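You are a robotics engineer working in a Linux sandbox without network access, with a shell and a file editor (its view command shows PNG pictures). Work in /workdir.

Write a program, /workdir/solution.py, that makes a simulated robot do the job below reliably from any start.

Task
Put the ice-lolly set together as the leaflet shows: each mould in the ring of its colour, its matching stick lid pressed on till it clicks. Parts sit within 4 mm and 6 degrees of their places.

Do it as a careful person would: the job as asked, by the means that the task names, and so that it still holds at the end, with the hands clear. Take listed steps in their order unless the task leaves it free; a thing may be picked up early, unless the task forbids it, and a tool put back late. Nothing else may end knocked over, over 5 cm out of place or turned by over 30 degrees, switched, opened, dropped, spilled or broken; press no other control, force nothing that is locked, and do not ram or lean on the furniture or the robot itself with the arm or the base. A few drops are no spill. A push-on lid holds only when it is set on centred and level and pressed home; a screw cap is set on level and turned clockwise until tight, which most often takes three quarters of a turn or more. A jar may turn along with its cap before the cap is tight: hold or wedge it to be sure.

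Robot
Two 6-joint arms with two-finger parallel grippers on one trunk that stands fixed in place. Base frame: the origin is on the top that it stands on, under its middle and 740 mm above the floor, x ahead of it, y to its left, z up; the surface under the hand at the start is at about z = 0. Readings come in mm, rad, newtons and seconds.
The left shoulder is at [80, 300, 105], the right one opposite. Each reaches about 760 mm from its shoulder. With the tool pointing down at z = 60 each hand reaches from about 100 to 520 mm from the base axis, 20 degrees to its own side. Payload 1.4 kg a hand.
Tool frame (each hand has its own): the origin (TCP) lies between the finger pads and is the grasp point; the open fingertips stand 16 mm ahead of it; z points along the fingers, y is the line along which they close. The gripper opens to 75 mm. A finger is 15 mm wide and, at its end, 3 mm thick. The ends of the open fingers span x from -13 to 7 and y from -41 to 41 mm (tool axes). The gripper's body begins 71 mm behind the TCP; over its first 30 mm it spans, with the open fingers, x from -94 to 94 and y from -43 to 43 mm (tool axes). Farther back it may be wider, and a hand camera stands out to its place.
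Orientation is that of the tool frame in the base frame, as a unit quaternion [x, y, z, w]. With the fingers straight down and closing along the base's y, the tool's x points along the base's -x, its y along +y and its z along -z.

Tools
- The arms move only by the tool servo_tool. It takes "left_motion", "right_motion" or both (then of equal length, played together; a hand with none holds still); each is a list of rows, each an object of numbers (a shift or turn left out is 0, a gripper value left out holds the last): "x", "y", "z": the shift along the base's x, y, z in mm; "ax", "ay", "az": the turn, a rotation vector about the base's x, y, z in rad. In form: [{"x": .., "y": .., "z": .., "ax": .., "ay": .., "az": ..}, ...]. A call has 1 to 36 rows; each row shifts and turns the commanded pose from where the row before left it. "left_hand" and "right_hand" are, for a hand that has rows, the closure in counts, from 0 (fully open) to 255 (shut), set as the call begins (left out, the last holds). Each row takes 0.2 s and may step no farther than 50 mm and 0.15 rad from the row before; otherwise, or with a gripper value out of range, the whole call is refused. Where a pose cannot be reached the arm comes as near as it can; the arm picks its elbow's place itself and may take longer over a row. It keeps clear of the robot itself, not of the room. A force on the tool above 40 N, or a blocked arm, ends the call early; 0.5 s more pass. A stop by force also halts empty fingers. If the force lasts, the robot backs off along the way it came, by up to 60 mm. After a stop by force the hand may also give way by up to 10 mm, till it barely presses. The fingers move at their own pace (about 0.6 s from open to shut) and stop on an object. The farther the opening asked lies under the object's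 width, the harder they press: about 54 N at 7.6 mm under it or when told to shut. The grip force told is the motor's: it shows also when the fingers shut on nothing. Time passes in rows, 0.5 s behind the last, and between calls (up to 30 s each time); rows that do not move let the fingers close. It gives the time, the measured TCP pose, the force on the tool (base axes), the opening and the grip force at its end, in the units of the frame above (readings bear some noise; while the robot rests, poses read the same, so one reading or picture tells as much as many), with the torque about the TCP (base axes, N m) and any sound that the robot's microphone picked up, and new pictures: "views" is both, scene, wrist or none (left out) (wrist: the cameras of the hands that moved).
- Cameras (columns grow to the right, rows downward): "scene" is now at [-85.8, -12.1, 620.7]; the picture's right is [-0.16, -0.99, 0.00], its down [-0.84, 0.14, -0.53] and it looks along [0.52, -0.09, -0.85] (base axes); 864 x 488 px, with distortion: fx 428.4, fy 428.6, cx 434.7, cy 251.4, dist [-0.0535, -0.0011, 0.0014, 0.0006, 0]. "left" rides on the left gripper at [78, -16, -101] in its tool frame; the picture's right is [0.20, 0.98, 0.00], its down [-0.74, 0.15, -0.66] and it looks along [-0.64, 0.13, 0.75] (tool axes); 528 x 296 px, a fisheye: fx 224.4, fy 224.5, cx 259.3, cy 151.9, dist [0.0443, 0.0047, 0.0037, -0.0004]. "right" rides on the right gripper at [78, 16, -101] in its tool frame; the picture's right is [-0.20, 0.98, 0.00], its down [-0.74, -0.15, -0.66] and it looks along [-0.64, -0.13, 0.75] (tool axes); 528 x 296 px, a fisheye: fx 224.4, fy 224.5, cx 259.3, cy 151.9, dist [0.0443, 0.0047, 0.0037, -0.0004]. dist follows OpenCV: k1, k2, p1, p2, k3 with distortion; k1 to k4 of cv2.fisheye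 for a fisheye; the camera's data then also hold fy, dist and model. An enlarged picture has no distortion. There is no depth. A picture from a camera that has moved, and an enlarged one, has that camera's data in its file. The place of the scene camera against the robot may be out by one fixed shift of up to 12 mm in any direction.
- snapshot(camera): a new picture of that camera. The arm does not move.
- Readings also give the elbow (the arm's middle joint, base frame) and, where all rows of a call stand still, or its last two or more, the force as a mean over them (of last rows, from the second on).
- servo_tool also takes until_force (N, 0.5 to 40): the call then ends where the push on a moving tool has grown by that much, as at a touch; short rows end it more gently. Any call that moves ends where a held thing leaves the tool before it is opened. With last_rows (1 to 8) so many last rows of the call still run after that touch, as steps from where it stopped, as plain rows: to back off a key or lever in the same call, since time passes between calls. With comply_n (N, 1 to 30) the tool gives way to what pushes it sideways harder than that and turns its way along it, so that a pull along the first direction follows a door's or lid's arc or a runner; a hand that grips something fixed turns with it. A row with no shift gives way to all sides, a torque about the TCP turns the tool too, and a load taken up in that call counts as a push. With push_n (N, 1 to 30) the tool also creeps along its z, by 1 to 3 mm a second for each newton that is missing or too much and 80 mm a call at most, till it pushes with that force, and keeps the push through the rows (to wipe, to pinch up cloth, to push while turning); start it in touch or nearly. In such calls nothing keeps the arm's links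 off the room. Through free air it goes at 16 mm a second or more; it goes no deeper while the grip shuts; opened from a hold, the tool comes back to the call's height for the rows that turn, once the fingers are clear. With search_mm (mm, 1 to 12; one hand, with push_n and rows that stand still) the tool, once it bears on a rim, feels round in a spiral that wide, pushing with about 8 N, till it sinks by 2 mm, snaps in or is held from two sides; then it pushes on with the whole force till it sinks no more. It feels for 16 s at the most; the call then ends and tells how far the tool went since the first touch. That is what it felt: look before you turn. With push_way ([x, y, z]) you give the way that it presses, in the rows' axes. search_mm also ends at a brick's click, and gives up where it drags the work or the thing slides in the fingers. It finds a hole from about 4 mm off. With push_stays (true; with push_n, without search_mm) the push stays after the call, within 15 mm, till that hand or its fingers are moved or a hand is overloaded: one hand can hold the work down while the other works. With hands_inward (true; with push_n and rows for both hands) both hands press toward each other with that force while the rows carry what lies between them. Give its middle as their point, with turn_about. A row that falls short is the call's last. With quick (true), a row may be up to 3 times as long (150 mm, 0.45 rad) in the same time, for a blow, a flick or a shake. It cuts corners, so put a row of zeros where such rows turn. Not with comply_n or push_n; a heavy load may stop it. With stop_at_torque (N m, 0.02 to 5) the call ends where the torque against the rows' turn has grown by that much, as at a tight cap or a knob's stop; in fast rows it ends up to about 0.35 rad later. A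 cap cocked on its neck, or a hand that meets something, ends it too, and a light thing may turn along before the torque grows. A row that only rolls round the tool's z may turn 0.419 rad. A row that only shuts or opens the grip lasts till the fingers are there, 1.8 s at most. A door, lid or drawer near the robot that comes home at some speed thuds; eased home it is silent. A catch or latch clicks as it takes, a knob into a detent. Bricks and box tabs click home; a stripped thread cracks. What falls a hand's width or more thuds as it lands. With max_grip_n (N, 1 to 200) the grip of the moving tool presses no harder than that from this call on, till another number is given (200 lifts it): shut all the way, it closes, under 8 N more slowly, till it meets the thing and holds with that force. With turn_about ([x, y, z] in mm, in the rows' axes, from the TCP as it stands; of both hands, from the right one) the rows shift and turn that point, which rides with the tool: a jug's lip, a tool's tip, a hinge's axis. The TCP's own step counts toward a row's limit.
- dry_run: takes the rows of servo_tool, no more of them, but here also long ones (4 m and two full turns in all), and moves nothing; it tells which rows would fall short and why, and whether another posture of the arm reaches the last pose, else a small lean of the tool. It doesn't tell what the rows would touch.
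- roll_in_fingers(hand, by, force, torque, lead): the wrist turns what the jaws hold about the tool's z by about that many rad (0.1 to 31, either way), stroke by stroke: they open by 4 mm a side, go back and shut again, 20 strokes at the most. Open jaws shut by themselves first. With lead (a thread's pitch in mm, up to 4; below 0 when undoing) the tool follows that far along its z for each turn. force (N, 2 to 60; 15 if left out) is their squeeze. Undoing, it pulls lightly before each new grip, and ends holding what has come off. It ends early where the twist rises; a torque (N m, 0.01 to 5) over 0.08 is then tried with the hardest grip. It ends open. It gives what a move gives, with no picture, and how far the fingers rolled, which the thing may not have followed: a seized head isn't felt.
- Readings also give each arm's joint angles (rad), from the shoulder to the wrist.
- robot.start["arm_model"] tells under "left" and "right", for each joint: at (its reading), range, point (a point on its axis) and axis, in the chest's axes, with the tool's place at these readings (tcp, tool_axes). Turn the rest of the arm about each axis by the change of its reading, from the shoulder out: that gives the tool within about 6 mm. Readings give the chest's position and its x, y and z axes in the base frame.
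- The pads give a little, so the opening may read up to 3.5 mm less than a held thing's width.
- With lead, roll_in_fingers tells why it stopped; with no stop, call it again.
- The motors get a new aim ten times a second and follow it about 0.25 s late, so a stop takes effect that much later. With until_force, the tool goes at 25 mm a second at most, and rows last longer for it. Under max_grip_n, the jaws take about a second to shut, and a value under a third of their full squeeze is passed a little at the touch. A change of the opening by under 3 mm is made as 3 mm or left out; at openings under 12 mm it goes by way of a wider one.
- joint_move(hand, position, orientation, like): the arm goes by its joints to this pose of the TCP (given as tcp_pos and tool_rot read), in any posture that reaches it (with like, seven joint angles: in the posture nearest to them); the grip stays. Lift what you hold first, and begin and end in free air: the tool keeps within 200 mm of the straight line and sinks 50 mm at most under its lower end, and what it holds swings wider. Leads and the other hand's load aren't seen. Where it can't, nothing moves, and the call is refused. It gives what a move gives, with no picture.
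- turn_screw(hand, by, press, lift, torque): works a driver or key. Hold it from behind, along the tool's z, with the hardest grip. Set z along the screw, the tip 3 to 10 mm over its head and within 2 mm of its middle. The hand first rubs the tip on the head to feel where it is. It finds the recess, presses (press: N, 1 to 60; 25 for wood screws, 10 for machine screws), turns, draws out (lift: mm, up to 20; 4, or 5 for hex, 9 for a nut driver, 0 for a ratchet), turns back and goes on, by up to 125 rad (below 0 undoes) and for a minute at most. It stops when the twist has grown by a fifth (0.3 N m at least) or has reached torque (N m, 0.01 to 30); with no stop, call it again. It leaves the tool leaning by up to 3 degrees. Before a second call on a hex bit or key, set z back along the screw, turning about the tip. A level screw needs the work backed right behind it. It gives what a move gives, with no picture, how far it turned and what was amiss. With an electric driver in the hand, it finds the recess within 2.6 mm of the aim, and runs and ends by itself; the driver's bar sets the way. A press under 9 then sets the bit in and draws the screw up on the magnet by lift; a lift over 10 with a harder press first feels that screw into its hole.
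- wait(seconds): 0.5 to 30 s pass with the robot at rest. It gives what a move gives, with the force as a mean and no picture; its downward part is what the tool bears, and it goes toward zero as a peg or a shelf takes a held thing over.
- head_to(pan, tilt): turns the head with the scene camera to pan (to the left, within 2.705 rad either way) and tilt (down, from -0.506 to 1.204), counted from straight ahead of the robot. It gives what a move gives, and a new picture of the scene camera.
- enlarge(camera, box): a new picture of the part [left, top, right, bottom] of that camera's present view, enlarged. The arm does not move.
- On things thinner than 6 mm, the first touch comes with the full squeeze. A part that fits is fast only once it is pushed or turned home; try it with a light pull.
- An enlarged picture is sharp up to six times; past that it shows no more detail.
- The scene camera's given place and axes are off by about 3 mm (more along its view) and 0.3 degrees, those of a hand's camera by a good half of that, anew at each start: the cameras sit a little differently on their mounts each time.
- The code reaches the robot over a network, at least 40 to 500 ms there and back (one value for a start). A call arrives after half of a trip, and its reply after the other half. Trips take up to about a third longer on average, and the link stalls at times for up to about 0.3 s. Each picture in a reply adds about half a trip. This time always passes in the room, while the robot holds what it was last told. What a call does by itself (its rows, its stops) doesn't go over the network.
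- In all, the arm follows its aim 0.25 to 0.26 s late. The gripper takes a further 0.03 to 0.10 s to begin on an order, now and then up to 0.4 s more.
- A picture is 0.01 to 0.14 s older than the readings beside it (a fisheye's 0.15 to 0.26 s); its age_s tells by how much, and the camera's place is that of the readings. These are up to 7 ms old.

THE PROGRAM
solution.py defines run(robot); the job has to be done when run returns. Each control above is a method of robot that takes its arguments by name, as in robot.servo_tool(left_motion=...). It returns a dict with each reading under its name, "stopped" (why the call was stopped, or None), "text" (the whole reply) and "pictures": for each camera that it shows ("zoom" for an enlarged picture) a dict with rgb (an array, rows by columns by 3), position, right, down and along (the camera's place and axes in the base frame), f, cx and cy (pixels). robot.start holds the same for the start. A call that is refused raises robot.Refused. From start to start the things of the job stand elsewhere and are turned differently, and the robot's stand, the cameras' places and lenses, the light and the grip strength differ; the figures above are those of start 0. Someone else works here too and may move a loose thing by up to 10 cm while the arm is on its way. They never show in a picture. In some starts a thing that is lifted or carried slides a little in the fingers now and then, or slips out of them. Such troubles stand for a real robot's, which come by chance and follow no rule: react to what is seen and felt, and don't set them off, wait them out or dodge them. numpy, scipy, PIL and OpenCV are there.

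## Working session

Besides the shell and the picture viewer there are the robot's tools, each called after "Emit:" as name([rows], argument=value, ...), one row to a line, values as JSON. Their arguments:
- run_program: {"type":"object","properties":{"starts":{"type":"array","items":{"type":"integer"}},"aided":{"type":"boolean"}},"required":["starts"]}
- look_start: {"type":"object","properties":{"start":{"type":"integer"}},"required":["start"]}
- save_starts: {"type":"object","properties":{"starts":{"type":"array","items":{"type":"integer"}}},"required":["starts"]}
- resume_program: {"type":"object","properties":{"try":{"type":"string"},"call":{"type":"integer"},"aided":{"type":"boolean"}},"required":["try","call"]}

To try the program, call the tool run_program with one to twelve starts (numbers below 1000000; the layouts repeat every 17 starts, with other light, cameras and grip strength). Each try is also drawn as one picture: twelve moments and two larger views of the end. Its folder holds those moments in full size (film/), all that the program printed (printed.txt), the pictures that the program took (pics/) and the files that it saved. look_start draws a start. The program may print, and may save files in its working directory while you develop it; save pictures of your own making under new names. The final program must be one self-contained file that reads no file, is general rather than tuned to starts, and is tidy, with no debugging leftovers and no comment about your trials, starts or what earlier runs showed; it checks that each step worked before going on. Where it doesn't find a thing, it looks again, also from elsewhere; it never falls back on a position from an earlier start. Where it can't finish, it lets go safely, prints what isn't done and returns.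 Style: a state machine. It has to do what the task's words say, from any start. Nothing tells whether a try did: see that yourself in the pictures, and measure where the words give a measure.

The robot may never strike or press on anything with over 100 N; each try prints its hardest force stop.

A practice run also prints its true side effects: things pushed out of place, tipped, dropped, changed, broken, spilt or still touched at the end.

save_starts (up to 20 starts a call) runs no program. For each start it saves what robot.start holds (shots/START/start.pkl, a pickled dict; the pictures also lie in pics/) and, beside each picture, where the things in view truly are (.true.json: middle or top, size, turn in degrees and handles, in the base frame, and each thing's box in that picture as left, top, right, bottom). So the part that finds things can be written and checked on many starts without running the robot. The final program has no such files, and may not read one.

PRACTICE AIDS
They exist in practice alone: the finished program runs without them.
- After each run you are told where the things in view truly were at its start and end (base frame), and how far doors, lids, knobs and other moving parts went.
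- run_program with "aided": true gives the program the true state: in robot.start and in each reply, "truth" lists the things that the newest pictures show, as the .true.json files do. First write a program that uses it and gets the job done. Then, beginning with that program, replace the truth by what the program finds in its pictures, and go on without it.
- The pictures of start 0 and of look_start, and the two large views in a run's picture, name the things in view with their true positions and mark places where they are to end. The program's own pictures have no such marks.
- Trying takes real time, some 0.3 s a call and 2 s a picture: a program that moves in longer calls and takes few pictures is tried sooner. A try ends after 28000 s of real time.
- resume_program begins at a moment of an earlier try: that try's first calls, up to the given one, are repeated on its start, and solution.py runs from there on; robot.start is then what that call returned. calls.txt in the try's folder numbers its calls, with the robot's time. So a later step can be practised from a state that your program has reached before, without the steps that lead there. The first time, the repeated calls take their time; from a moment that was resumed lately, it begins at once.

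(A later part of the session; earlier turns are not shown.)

```bash
cd /workdir && cat src/p7_job.py | head -330
```

```text
# ---------------------------------------------------------------------------
# The job
# ---------------------------------------------------------------------------

# The leaflet's steps, each a kind of part and the colours that it may take in any order.
STEPS = [("plate", (None,))] + [(kind, row) for kind in ("mould", "lid") for row in (COLOURS[:3], COLOURS[3:])]
PARTS = [(kind, colour) for kind, colours in STEPS for colour in colours]
RACKS = (("mould rack", 1), ("lid rack", -1))
PRESS_FORCES = (7, 13, 18, 24, 30)
HEAD = {"pan": -0.12, "tilt": 0.97}
HEAD_ASIDE = ({"pan": -0.9, "tilt": 1.05}, {"pan": 0.75, "tilt": 1.05})
IN_HAND = (4, 4, 4, 0.15, 0.15, 0.15)
LEVEL = (4, 4, 2, 0.004, 0.004, 0.02)
STILL = (4, 4, 2, 0.004, 0.004, 0.06)
IN_RING = (0.7, 0.7, 1.0, 0.2, 0.2, 0.02)
RING_DEPTH = 44.0       # how far under its mouth a seated mould passes through its ring
MOST_TROUBLES, MOST_LOOKS, MOST_CARRIES = 30, 14, 9


def carried(tool, old, new, round_part):
    """The tool pose that follows a part from one pose to another; a round part's turn about its axis is left out."""
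    turn = turn_from_to(old[:3, 2], new[:3, 2]) if round_part else rotvec(new @ inv(old))
    return shifted(turned(tool, turn, old[:3, 3]), new[:3, 3] - old[:3, 3])


def extent(members, margin):
    """Points that bound the members with a margin."""
    corners = np.vstack([points for _, shape, T in members for points in shape.corners(T, 8)])
    return np.vstack([corners + margin * way for way in np.vstack([np.eye(3), -np.eye(3)])])


class Job:
    """The state machine. Each state is a method that returns the next one."""

    def __init__(self, robot):
        self.robot = robot
        self.arms = [Arm(robot, hand) for hand in HANDS]
        self.things = [Thing("robot", HERE)]
        self.planner = Planner(self.arms, self.things)
        self.white = self.lens = None
        self.level = HERE
        self.part = self.seat = self.arm = self.take = self.put = self.hold = None
        self.to_seat = False
        self.had_plate = False      # the plate has been seated on the stand
        self.clicked = set()        # the colours whose lids have clicked home
        self.way_back = []          # tool poses that lead the working hand back into free space
        self.visited = []           # postures from which a hand has looked since the last carry
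        self.unseen = NOTHING       # places where a missing part may still be
        self.troubles = self.searches = self.retries = 0
        self.carries = dict.fromkeys(PARTS, 0)

    def run(self, state):
        while state:
            try:
                state = state()
            except (Trouble, self.robot.Refused, ValueError) as trouble:
                print(f"{state.__name__}: {trouble}")
                self.troubles += 1
                beyond = self.troubles - MOST_TROUBLES
                state = self.recover if beyond < 0 else self.give_up if beyond < 3 else self.report

    # What is known

    def known(self, kind, colour=None):
        return next((thing for thing in self.things if (thing.kind, thing.colour) == (kind, colour)), None)

    def note(self, thing):
        if thing:
            self.things[:] = [other for other in self.things if other.name != thing.name] + [thing]

    def seat_of(self, kind, colour):
        plate = self.known("plate")
        plate_T = plate.T if kind != "plate" and plate and plate.seated else self.known("stand").T @ pose(PLATE_TOP * EZ)
        return plate_T if kind == "plate" else plate_T @ pose((*RINGS[colour], MOULD_TOP - PLATE_TOP))

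    def in_ring(self, part):
        """Whether a mould, open or closed, is in its ring, upright or not."""
        plate = self.known("plate")
        return (bool(plate) and plate.seated and (part.kind == "mould" or part.colour in self.clicked)
                and alike(part.T, self.seat_of("mould", part.colour), 25, 0.45))

    def set_before(self, last):
        """The members of the set as it will stand up to the end of that part's step, without the part."""
        count = 1 + next(k for k, (kind, colours) in enumerate(STEPS) if kind == last.kind and last.colour in colours)
        return members_of([Thing(kind, self.seat_of(kind, colour), colour) for kind, colours in STEPS[:count]
                           for colour in colours if (kind, colour) != (last.kind, last.colour)])

    def undone(self):
        return [name for name in PARTS if not (self.known(*name) and self.known(*name).seated)]

    def loose(self):
        """The parts that are still to be seated and have not been given up, in the leaflet's order."""
        return [self.known(*name) for name in self.undone() if self.known(*name) and self.carries[name] < MOST_CARRIES]

    def next_step(self):
        undone = self.undone()
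        ready = [part for part in self.loose()
                 if {"plate": None, "mould": PARTS[0], "lid": ("mould", part.colour)}[part.kind] not in undone]
        steps = ([part for part in ready if part.kind == kind and part.colour in colours] for kind, colours in STEPS)
        return next(filter(None, steps), [])

    # Moving and looking

    def go(self, arm, q, margin=25.0):
        holding = arm is self.arm and self.hold is not None
        load = apply(self.hold, self.part.skin()) if holding else NOTHING
        arm.sweep(self.planner.space(arm, self.part if holding else None).travel(q, load, margin))

    def park(self, keep=None):
        for arm in self.arms:
            if arm is not keep and norm(arm.target - PARK) > 0.2:
                self.go(arm, PARK)

    def look_toward(self, points):
        """Takes a hand to a new posture from which it sees the most of the points. Tells which hand and which points."""
        choices = []
        for arm in self.arms:
            q, sizes = self.planner.space(arm).lookouts(points, 30.0)
            novelty = np.min([np.ones(len(q))] + [norm(arm.camera(q)[:, :3, 3] - eye) / 150 for eye in self.visited], 0)
            choices += zip(sizes.sum(1) * novelty, [arm] * len(q), q, sizes > 0)
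        _, arm, q, seen = max(choices, key=lambda choice: choice[0], default=(0, None, None, [False]))
        if not np.any(seen):
            return None, seen
        self.park(keep=arm)
        self.go(arm, q, 30.0)
        self.visited.append(arm.camera()[:3, 3])
        return arm, seen

    def hidden_places(self):
        """Points just over the table that the scene camera does not see well."""
        points = np.array(list(product(np.arange(20, 780, 40), np.arange(-780, 640, 40), [28.0])))
        obstacles = Obstacles(members_of(self.things) + [member for arm in self.arms for member in arm.members()])
        points = points[obstacles.clearance(points[:, None], 0.0, 12.0) >= 12]
        lines = np.moveaxis(np.linspace(points, self.planner.eye, 50)[1:-12], 0, 1)
        return points[(obstacles.clearance(lines, 0.0, 10.0) < 10) | ~self.lens.shows(self.lens.project(points), 10)]

    def scene_view(self, picture):
        return View(picture, self.white, self.level @ camera_pose(picture))

    def scene_close_up(self, points):
        pixels = self.lens.project(points)
        half = np.clip((np.ptp(pixels, axis=0) / (16, 9)).max() * np.array([8, 4.5]), (96, 54), self.lens.size / 2)
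        middle = np.clip((pixels.min(0) + pixels.max(0)) / 2, half, self.lens.size - half)
        box = [int(n) for n in np.r_[middle - half, middle + half]]
        return self.scene_view(self.robot.enlarge(camera="scene", box=box)["pictures"]["zoom"])

    def mosaic(self):
        width, height = self.lens.size
        tile = np.array([304, 171])
        corners = product(np.linspace(0, width - tile[0], 3), np.linspace(0, height - tile[1], 3))
        boxes = [[int(n) for n in (*corner, *(corner + tile))] for corner in corners]
        return self.scene_view(stitch([self.robot.enlarge(camera="scene", box=box)["pictures"]["zoom"] for box in boxes]))

    def assess(self, thing, view, slack, reach=12.0):
        """The pose at which the view shows a thing that is expected nearby, and how well (0 if not at all)."""
        others, floor = [other for other in self.things if other is not thing], -np.inf
        if thing.colour in self.clicked:
            thing = Thing("closed mould", thing.T, thing.colour)
            others = [other for other in others if other.colour != thing.colour]
        plate = self.known("plate")
        if thing.shape and plate and plate.seated and np.all(np.abs(apply(inv(plate.T), thing.middle())[:2]) < (110, 70)):
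            floor = PLATE_TOP       # the steel below mirrors the part
        fit = fit_thing(thing, view, slack, reach, others, floor, -RING_DEPTH * (slack is IN_RING))
        if fit.count < 30 or fit.share < 0.28:
            return fit.T, 0.0
        if not thing.shape:
            return fit.T, fit.share
        sight = Sight(view, self.things, halo=int(3 * view.focal[0] / norm(thing.middle() - view.T[:3, 3])))
        shown, missing = sight.agreement(Thing(thing.kind, fit.T), view.mask(thing.colour))
        return fit.T, (missing < 0.3 * shown) * (shown - 2 * missing) * (0.3 + 0.7 * fit.share)

    def measured(self, thing, view, slack, reach=12.0):
        T, merit = self.assess(thing, view, slack, reach)
        return T if merit > 0 else None

    def likeliest(self, thing, view, trials):
        """The best of several fits, each given as a pose to begin from, its slack, its reach and its weight."""
        before, results = thing.T, []
        for thing.T, slack, reach, weight in trials:
            T, merit = self.assess(thing, view, slack, reach)
            results.append((weight * merit, T))
        thing.T = before
        merit, T = max(results, key=lambda result: result[0])
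        return T if merit > 0 else None

    def locate(self, thing, view, slack, reach=12.0):
        T = self.measured(thing, view, slack, reach)
        if T is None:
            raise Trouble(f"the {thing.name} is not where it was")
        return T

    def ring_in(self, view):
        """The present part's seat, as the view shows the plate."""
        plate = self.known("plate")
        return self.locate(plate, view, LEVEL) @ inv(plate.T) @ self.seat

    def judge(self, part, view):
        """Measures a part in a view of the scene camera and notes if it is seated. Tells if it was made out."""
        plate, stand, upright = self.known("plate"), self.known("stand"), self.in_ring(part)
        if upright:
            T = self.measured(plate, view, LEVEL)
            plate.T = plate.T if T is None else pose(T[:3, 3] * (1, 1, 0) + PLATE_TOP * EZ, yaw_of(T) * EZ)
            part.T = self.seat_of(part.kind, part.colour)
        T = self.measured(part, view, IN_RING, 21) if upright else self.measured(part, view, NEARBY)
        if T is None:
            return False
        if part is plate:
            part.seated = bool(stand) and np.all(np.less(apart(self.seat_of("plate", None), T), (3.5, 0.035)))
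            self.had_plate |= part.seated
        else:
            part.seated = upright and alike(part.T, T, 4.0, rad(4.5))
        part.T, part.sure = part.T if upright and part.seated else T, True
        self.join(part)
        return True

    def join(self, part):
        """Keeps a lid that has clicked home and its mould together."""
        if part.colour in self.clicked:
            for kind, seated in (("lid", part.seated), ("mould", self.in_ring(part))):
                other = self.known(kind, part.colour) or Thing(kind, part.T, part.colour)
                other.T, other.seated = part.T, seated
                self.note(other)

    def find_missing(self, view):
        """Finds the things that are not known, and returns the parts among them."""
        before = list(self.things)
        if not self.known("plate"):
            self.note(find_plate(view))
        plate = self.known("plate")
        if plate and plate not in before and abs(plate.T[2, 3] - PLATE_TOP) < 5 and plate.T[2, 2] > 0.998:
            plate.seated = self.had_plate
            if plate.seated:
                self.note(Thing("stand", flat_pose(*plate.T[:2, 3], 0, yaw_of(plate.T))))
        if not self.known("stand"):
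            self.note(find_stand(view))
        sight = Sight(view, self.things)
        for colour in COLOURS:
            kinds = KINDS[:1] if colour in self.clicked else KINDS
            for part in sight.find_parts(colour, [kind for kind in kinds if not self.known(kind, colour)]):
                self.note(part)
                self.join(part)
        return [thing for thing in self.things if thing not in before and thing.shape]

    def take_stock(self, view):
        """Forgets what the view contradicts and finds what is missing."""
        for thing in (find_leaflet(view), find_basket(view), *(find_rack(view, *rack) for rack in RACKS)):
            self.note(thing)
        sight = Sight(view, self.things)
        self.things[:] = [thing for thing in self.things if sight.confirms(thing)]
        for colour in self.clicked:
            if not all(self.known(kind, colour) for kind in KINDS):
                self.things[:] = [thing for thing in self.things if thing.colour != colour]
        if self.part in self.things and not self.part.sure and not self.judge(self.part, view):
            self.things.remove(self.part)
        for part in self.find_missing(view):
            if self.in_ring(part):
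                self.judge(part, view)

    def holding(self):
        return self.hold is not None and self.fingers_stopped()

    def fingers_stopped(self):
        """Whether the fingers have stopped at about the part's width. Its edges sink into the pads."""
        return self.arm.gap > 0.85 * self.take.width - 2.5

    def measure_hold(self, also=()):
        """Finds how the part lies in the hand, where it may have slid, and returns the view."""
        arm, part = self.arm, self.part
        if not self.holding():
            raise Trouble(f"the {part.name} is no longer in the hand")
        part.T = arm.tool() @ self.hold
        view = arm.look_closely(extent(part.placed() + list(also), 10))
        T = self.likeliest(part, view, [(arm.tool() @ spin(1, turn) @ self.hold, IN_HAND, reach, weight) for turn, reach, weight
                                        in ((0, 8, 1.15), (0, 21, 1), (0.3, 21, 1), (-0.3, 21, 1))])
        if T is None:
            raise Trouble(f"the {part.name} cannot be made out in the hand")
        part.T, self.hold = T, inv(arm.tool()) @ T
        return view

    def bring(self, T, height, **options):
        """Moves the held part to that height over a pose. Tells if it touched something."""
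        tool = self.arm.tool(self.arm.target)
        touched = self.arm.glide(carried(tool, tool @ self.hold, shifted(T, height * EZ), self.part.shape), **options)
        self.part.T = self.arm.tool() @ self.hold
        return touched

    def hover(self, T, height):
        self.bring(T, height)
        self.arm.settle()
        self.part.T = self.arm.tool() @ self.hold

    def lower(self, T, height, leeway, **options):
        """Lowers the held part to that height over a pose and makes sure that it has not landed on something."""
        self.bring(T, height, **options)
        short = self.part.T[:3, 3] - T[:3, 3] - height * EZ
        if short[2] > leeway or norm(short[:2]) > 8:
            raise Trouble(f"the {self.part.name} did not go down into its place")

    # States

    def begin(self):
        """Raises the arms out of the scene camera's sight, sets that camera true and finds everything."""
        for arm in self.arms:
            raised = arm.q - (0, 0.35, 0, 0, 0, 0)
            arm.sweep([raised, np.r_[PARK[0], raised[1:]], PARK])
        picture = self.robot.head_to(**HEAD)["pictures"]["scene"]
        self.white = white_of(picture["rgb"])
        self.lens = self.scene_view(picture)
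        view = self.mosaic()
        told = view.T
        view.T = levelling(view, list(filter(None, (find_rack(view, *rack) for rack in RACKS)))) @ view.T
        view.T = centring(view) @ view.T
        self.level = view.T @ inv(told)
        self.lens.T = self.level @ self.lens.T
        self.planner.eye = view.T[:3, 3]
        self.note(find_table(view))
        self.take_stock(view)
        return self.calibrate

    def calibrate(self):
        """Shows each hand's camera the things on its side of the table from several postures."""
        points = np.array([apply(T, shape.height.max() * EZ) for thing in self.things if thing.sure
                           for colour, shape, T in thing.placed() if colour in COLOURS])
        for arm in self.arms:
            self.park(keep=arm)
            own = points[np.argsort(norm(points - ARM_BASE[arm.hand] - 300 * EX))[:6 if arm.hand == "left" else 12]]
            visited, doubt = [], 32.0
            while len(visited) < 5 or doubt > 8:
```

```bash
cd /workdir && cat src/p7_job.py | tail -n +331
```

```text
                if len(visited) == 12:
                    raise Trouble(f"the {arm.hand} arm could not be calibrated")
                margin = 30 + doubt
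                q, seen = self.planner.space(arm).lookouts(own, margin)
                novelty = np.min([norm((q - old) * (1.5, 1.5, 1.5, 1, 1, 0.6)) for old in visited or [PARK]], 0)
                visited.append(q[np.argmax(np.minimum(seen.sum(1), 5) * np.minimum(novelty, 1.5 if visited else 0.1))])
                self.go(arm, visited[-1], margin)
                miss = arm.learn(arm.look(), self.things, doubt)
                doubt = np.clip(max(1.5 * miss, 0.6 * doubt), 7, 32)
        return self.check

    def check(self):
        """Makes sure with the scene camera that everything is where it is believed to be."""
        self.park()
        sight = Sight(self.scene_view(self.robot.snapshot(camera="scene")["pictures"]["scene"]), self.things)
        return self.choose if all(sight.confirms(thing) for thing in self.things if thing.sure) else self.survey

    def survey(self):
        self.park()
        self.take_stock(self.mosaic())
        return self.choose

    def search(self):
        """Looks for missing things, first with the head turned aside, then with the hands' cameras."""
        self.searches += 1
        if self.searches <= len(HEAD_ASIDE):
            self.park()
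            self.robot.head_to(**HEAD_ASIDE[self.searches - 1])
            view = self.mosaic()
            self.robot.head_to(**HEAD)
            self.unseen = self.hidden_places()
            self.unseen = self.unseen[~(view.shows(view.project(self.unseen), 30) & (self.unseen[:, 0] > 200)
                                        & ~self.lens.shows(self.lens.project(self.unseen), 10))]
        else:
            arm, seen = self.look_toward(self.unseen)
            if not arm:
                self.searches = MOST_LOOKS
                return self.survey
            view, self.unseen = arm.look(), self.unseen[~seen]
        self.find_missing(view)
        return self.choose

    def inspect(self):
        """Has a hand's camera look at a part that the scene camera has not made out."""
        part = self.part
        arm, _ = self.look_toward(apply(part.T, part.skin(30.0)))
        if not arm or len(self.visited) > 3 + self.searches:
            part.sure = True
            return self.choose
        arm.learn(arm.look(), self.things, 7.0)
        view = arm.look_closely(extent(part.placed(), 35))
        self.things.remove(part)
        self.find_missing(view)
        return self.choose

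    def choose(self):
        """Decides what to do next: find, inspect, clear away or seat a part."""
        if self.known("stand") and all(self.known(*name) for name in PARTS):
            self.searches = 0
        elif self.searches < MOST_LOOKS:
            return self.search
        step = self.next_step() if self.known("stand") else []
        if not step:
            return self.finish
        for part in self.loose():
            if not part.sure and (part in step or self.crowds_set(part)):
                self.part = part
                return self.inspect
        for part in self.loose():
            if self.crowds_set(part) and not part.cleared and part is not step[0] and not self.in_ring(part):
                part.cleared, built = True, self.set_before(part)
                if self.crowds_set(part, 5) or self.planner.pick_risk(part, built) > self.planner.pick_risk(part) + 2 * REGRIP_RISK:
                    if self.adopt(part, lambda seat: self.planner.aside(part, seat, built) or self.planner.pinch(part, WORST_RISK)):
                        return self.reach
        for part in step:
            if self.adopt(part, lambda seat: self.planner.to_seat(part, seat)):
                return self.reach
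        for part in step:
            if self.adopt(part, lambda seat: self.planner.rake(part)):
                return self.reach
        for part, other in product(step, self.loose()):
            if other is not part and other.shape and norm(other.middle() - part.middle()) < 160:
                room = [(None, Round([(150, 150), (0, 150)]), pose(part.middle() * (1, 1, 0)))]
                if self.adopt(other, lambda seat: self.planner.aside(other, seat, room + self.set_before(other))):
                    return self.reach
        self.carries[step[0].kind, step[0].colour] += MOST_CARRIES / 3
        step[0].sure = not step[0].shape
        raise Trouble(f"no way to take the {step[0].name}")

    def crowds_set(self, part, distance=130.0):
        base = self.known("stand").placed()[:1]
        return part.shape and Obstacles(base).clearance(part.middle()[None] * (1, 1, 0) + 8 * EZ, 0.0, distance) < distance

    def adopt(self, part, plan):
        """Makes a carry of a part the present one, if there is one."""
        seat = self.seat_of(part.kind, part.colour)
        move = plan(seat)
        if move:
            self.part, self.seat, self.take, self.put, self.arm = part, seat, move.take, move.put, move.take.arm
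            self.to_seat, self.retries, self.visited = bool(move.put) and move.put.part_T is seat, 0, []
            self.carries[part.kind, part.colour] += 1
        return move

    def reach(self):
        """Brings the open hand before the part and looks at it closely."""
        arm, part, take = self.arm, self.part, self.take
        self.park(keep=arm)
        arm.set_fingers(take.opening())
        self.go(arm, arm.solve(shifted(take.tool, take.empty[-1]))[0])
        arm.settle(5.0)
        arm.learn(arm.look(), self.things, 7.0)
        view = arm.look_closely(extent(part.placed(), 14))
        part.sure = part.seated = part.cleared = False
        T = self.likeliest(part, view, [(part.T, LEANING, 21, 1)] if self.in_ring(part) else
                           [(part.T, STILL, 12, 1.15), (part.T, NEARBY, 12, 1)])
        if T is None and not (part.shape and Sight(view, self.things, halo=8).confirms(part)):
            raise Trouble(f"the {part.name} is not where it was")
        part.T = part.T if T is None else T
        take.tool = carried(take.tool, take.part_T, part.T, part.shape)
        if not take.is_free():
            part.sure = True
            return self.choose
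        return self.approach

    def approach(self):
        """Moves the fingers in round or behind the part."""
        arm, take = self.arm, self.take
        self.way_back = [shifted(take.tool, shift) for shift in take.empty]
        self.planner.failed.append(take.tool)
        if arm.glide(*self.way_back[::-1], take.tool, touch=12):
            raise Trouble(f"the hand met something on its way to the {self.part.name}")
        arm.settle()
        return self.rake if take.rakes else self.grasp

    def rake(self):
        end, *self.way_back = [shifted(self.take.tool, shift) for shift in self.take.loaded]
        if self.arm.glide(end, touch=12):
            self.way_back = [shifted(self.take.tool, shift) for shift in [0 * EZ] + self.take.empty]
        self.arm.glide(*self.way_back)
        self.way_back = []
        self.things.remove(self.part)
        return self.survey

    def grasp(self):
        """Takes the part and lifts it, unless it only has to be stood upright in its ring."""
        arm, part, take = self.arm, self.part, self.take
        arm.set_fingers(0)
        if not self.fingers_stopped() or arm.gap > take.width + 3.5:
            raise Trouble(f"the fingers closed to {arm.gap} mm on the {part.name}")
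        arm.opening, arm.clicks, self.hold, self.way_back = take.width, 0, inv(take.tool) @ part.T, []
        if not self.put:
            self.hold = squared(self.hold)
        if self.to_seat and self.in_ring(part):
            self.put, self.way_back = take, [shifted(take.tool, shift) for shift in take.loaded]
            return self.seat_mould
        arm.glide(*[shifted(take.tool, shift) for shift in take.loaded])
        self.measure_hold()
        self.planner.failed.pop()
        return self.carry

    def carry(self):
        """Takes the part to where it is to be put down, as it now lies in the hand."""
        arm, part = self.arm, self.part
        put = self.put and self.planner.stance_for(arm, part, self.hold, self.take.width, self.put.part_T, WORST_RISK)
        if not put:
            return self.unload
        self.put, planned = put, self.hold
        self.go(arm, arm.solve(shifted(put.tool, put.loaded[-1]))[0])
        self.measure_hold()
        if not alike(self.hold, planned, 5, 0.1):
            return self.carry
        self.way_back = [shifted(put.tool, shift) for shift in put.loaded]
        if not self.to_seat:
            return self.lay_down
        return {"plate": self.seat_plate, "mould": self.seat_mould, "lid": self.seat_lid}[part.kind]

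    def unload(self):
        """Finds a place where the part in the hand can be laid down."""
        self.to_seat, self.put = False, self.planner.set_down(self.arm, self.part, self.hold, self.take.width, self.seat)
        return self.carry if self.put else self.let_go

    def lay_down(self):
        arm, put = self.arm, self.put
        arm.learn(arm.look(), self.things, 7.0)
        tool = carried(put.tool, put.tool @ self.hold, put.part_T, self.part.shape)
        arm.settle()
        arm.glide(*[shifted(tool, shift) for shift in put.loaded[::-1]], shifted(tool, 0.5 * EZ), touch=7)
        if apart(arm.tool(), tool)[0] > 12:
            raise Trouble(f"the {self.part.name} met something on its way down")
        return self.release

    def seat_plate(self):
        """Lines the plate up with the pins as the scene camera sees both, and lowers it."""
        plate, target = self.part, self.seat
        holes = PIN_X * np.outer((-1, 1), EX)
        for _ in range(5):
            self.hover(target, 25)
            seen = self.locate(plate, self.scene_close_up(extent(plate.placed(), 10)), (5, 5, 0.3, 0.002, 0.002, 0.03))
            target = plate.T @ inv(seen) @ self.seat
            if norm((apply(seen, holes) - apply(self.seat, holes))[:, :2]).max() < 1.5:
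                break
        self.lower(target, 1, 4.3, step=4, touch=14)
        self.measure_hold()
        if not alike(plate.T, target, 6, 0.05):
            raise Trouble("the plate did not go down over the pins")
        return self.release

    def seat_mould(self):
        """Lines the mould up with its ring as the hand's camera sees both, and lowers it without pushing.

        Should its shoulder catch on the ring, it slides home once it is let go.
        """
        mould = self.part
        if not self.in_ring(mould):
            self.hover(self.seat, 54)
        target = self.ring_in(self.measure_hold([m for m in self.known("plate").placed() if m[0] == mould.colour]))
        self.hover(target, np.clip(mould.T[2, 3] - target[2, 3] + 5, 5, 47))
        self.lower(target, 2, 16, touch=7)
        return self.release

    def seat_lid(self):
        """Lines the lid up with its mould as the hand's camera sees both, and sets it in."""
        mould = self.known("mould", self.part.colour)
        self.hover(mould.T, 60)
        target = self.locate(mould, self.measure_hold(mould.placed()), LEVEL)
        self.hover(target, 13)
        self.lower(target, 0, 4.3, step=3, touch=14)
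        return self.press

    def press(self):
        """Presses the lid straight down, harder and harder, until it clicks."""
        arm, lid = self.arm, self.part
        for before, force in zip((0,) + PRESS_FORCES, PRESS_FORCES):
            arm.push(lid.T[:3, 3], before, force)
            if arm.clicks or arm.force[2] > 28:
                break
        arm.push(lid.T[:3, 3], force, 0)
        if not arm.clicks:
            raise Trouble(f"the {lid.name} did not click")
        return self.release

    def release(self):
        arm, part = self.arm, self.part
        if arm.clicks and part.kind == "lid":
            self.clicked.add(part.colour)
        tool = arm.tool(arm.target)
        part.T = self.seat if self.to_seat else self.put.part_T
        self.hold, self.way_back = None, [shifted(tool, shift) for shift in self.put.empty]
        arm.set_fingers(self.put.opening())
        arm.glide(*self.way_back)
        self.way_back = []
        return self.verify

    def verify(self):
        """Measures with the scene camera where the part has come to rest."""
        self.park()
        return self.check if self.judge(self.part, self.scene_close_up(extent(self.part.placed(), 15))) else self.survey

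    def recover(self):
        """Backs away. A part that is still in the hand gets two more tries and is then laid down."""
        if self.hold is not None and not self.holding():
            self.things.remove(self.part)
            self.hold = None
        for arm in self.arms:
            arm.retreat()
        if self.holding() and self.part.kind == "lid" and (self.arm.clicks or self.part.colour in self.clicked):
            return self.release
        way_back, self.way_back = self.way_back, []
        if way_back:
            if not self.holding():
                self.arm.set_fingers(self.take.opening())
            self.arm.glide(*way_back)
        if not self.holding():
            return self.survey
        self.retries += 1
        return self.carry if self.retries <= 2 else self.unload if self.retries <= 4 else self.let_go

    def let_go(self):
        """Lowers the part in the hand straight down until it rests on something, and leaves it there."""
        arm, tool = self.arm, self.arm.tool()
        drop = apply(tool @ self.hold, self.part.skin())[:, 2].min()
        drops = [d for d in np.linspace(0, drop, 30) if along(arm, tool, [-d * EZ])[1].min() > 0]
        arm.glide(shifted(tool, -max(drops, default=0.0) * EZ), touch=5)
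        self.things.remove(self.part)
        self.hold = None
        arm.set_fingers(arm.gap + SPARE_OPENING)
        arm.glide(tool)
        return self.survey if self.troubles < MOST_TROUBLES else self.finish

    def give_up(self):
        return self.let_go if self.holding() else self.finish

    def finish(self):
        self.park()
        return self.report

    def report(self):
        for kind, colour in self.undone():
            print(f"not done: the {Thing(kind, HERE, colour).name} is not in its place")
        return None


def run(robot):
    job = Job(robot)
    job.run(job.begin)
```

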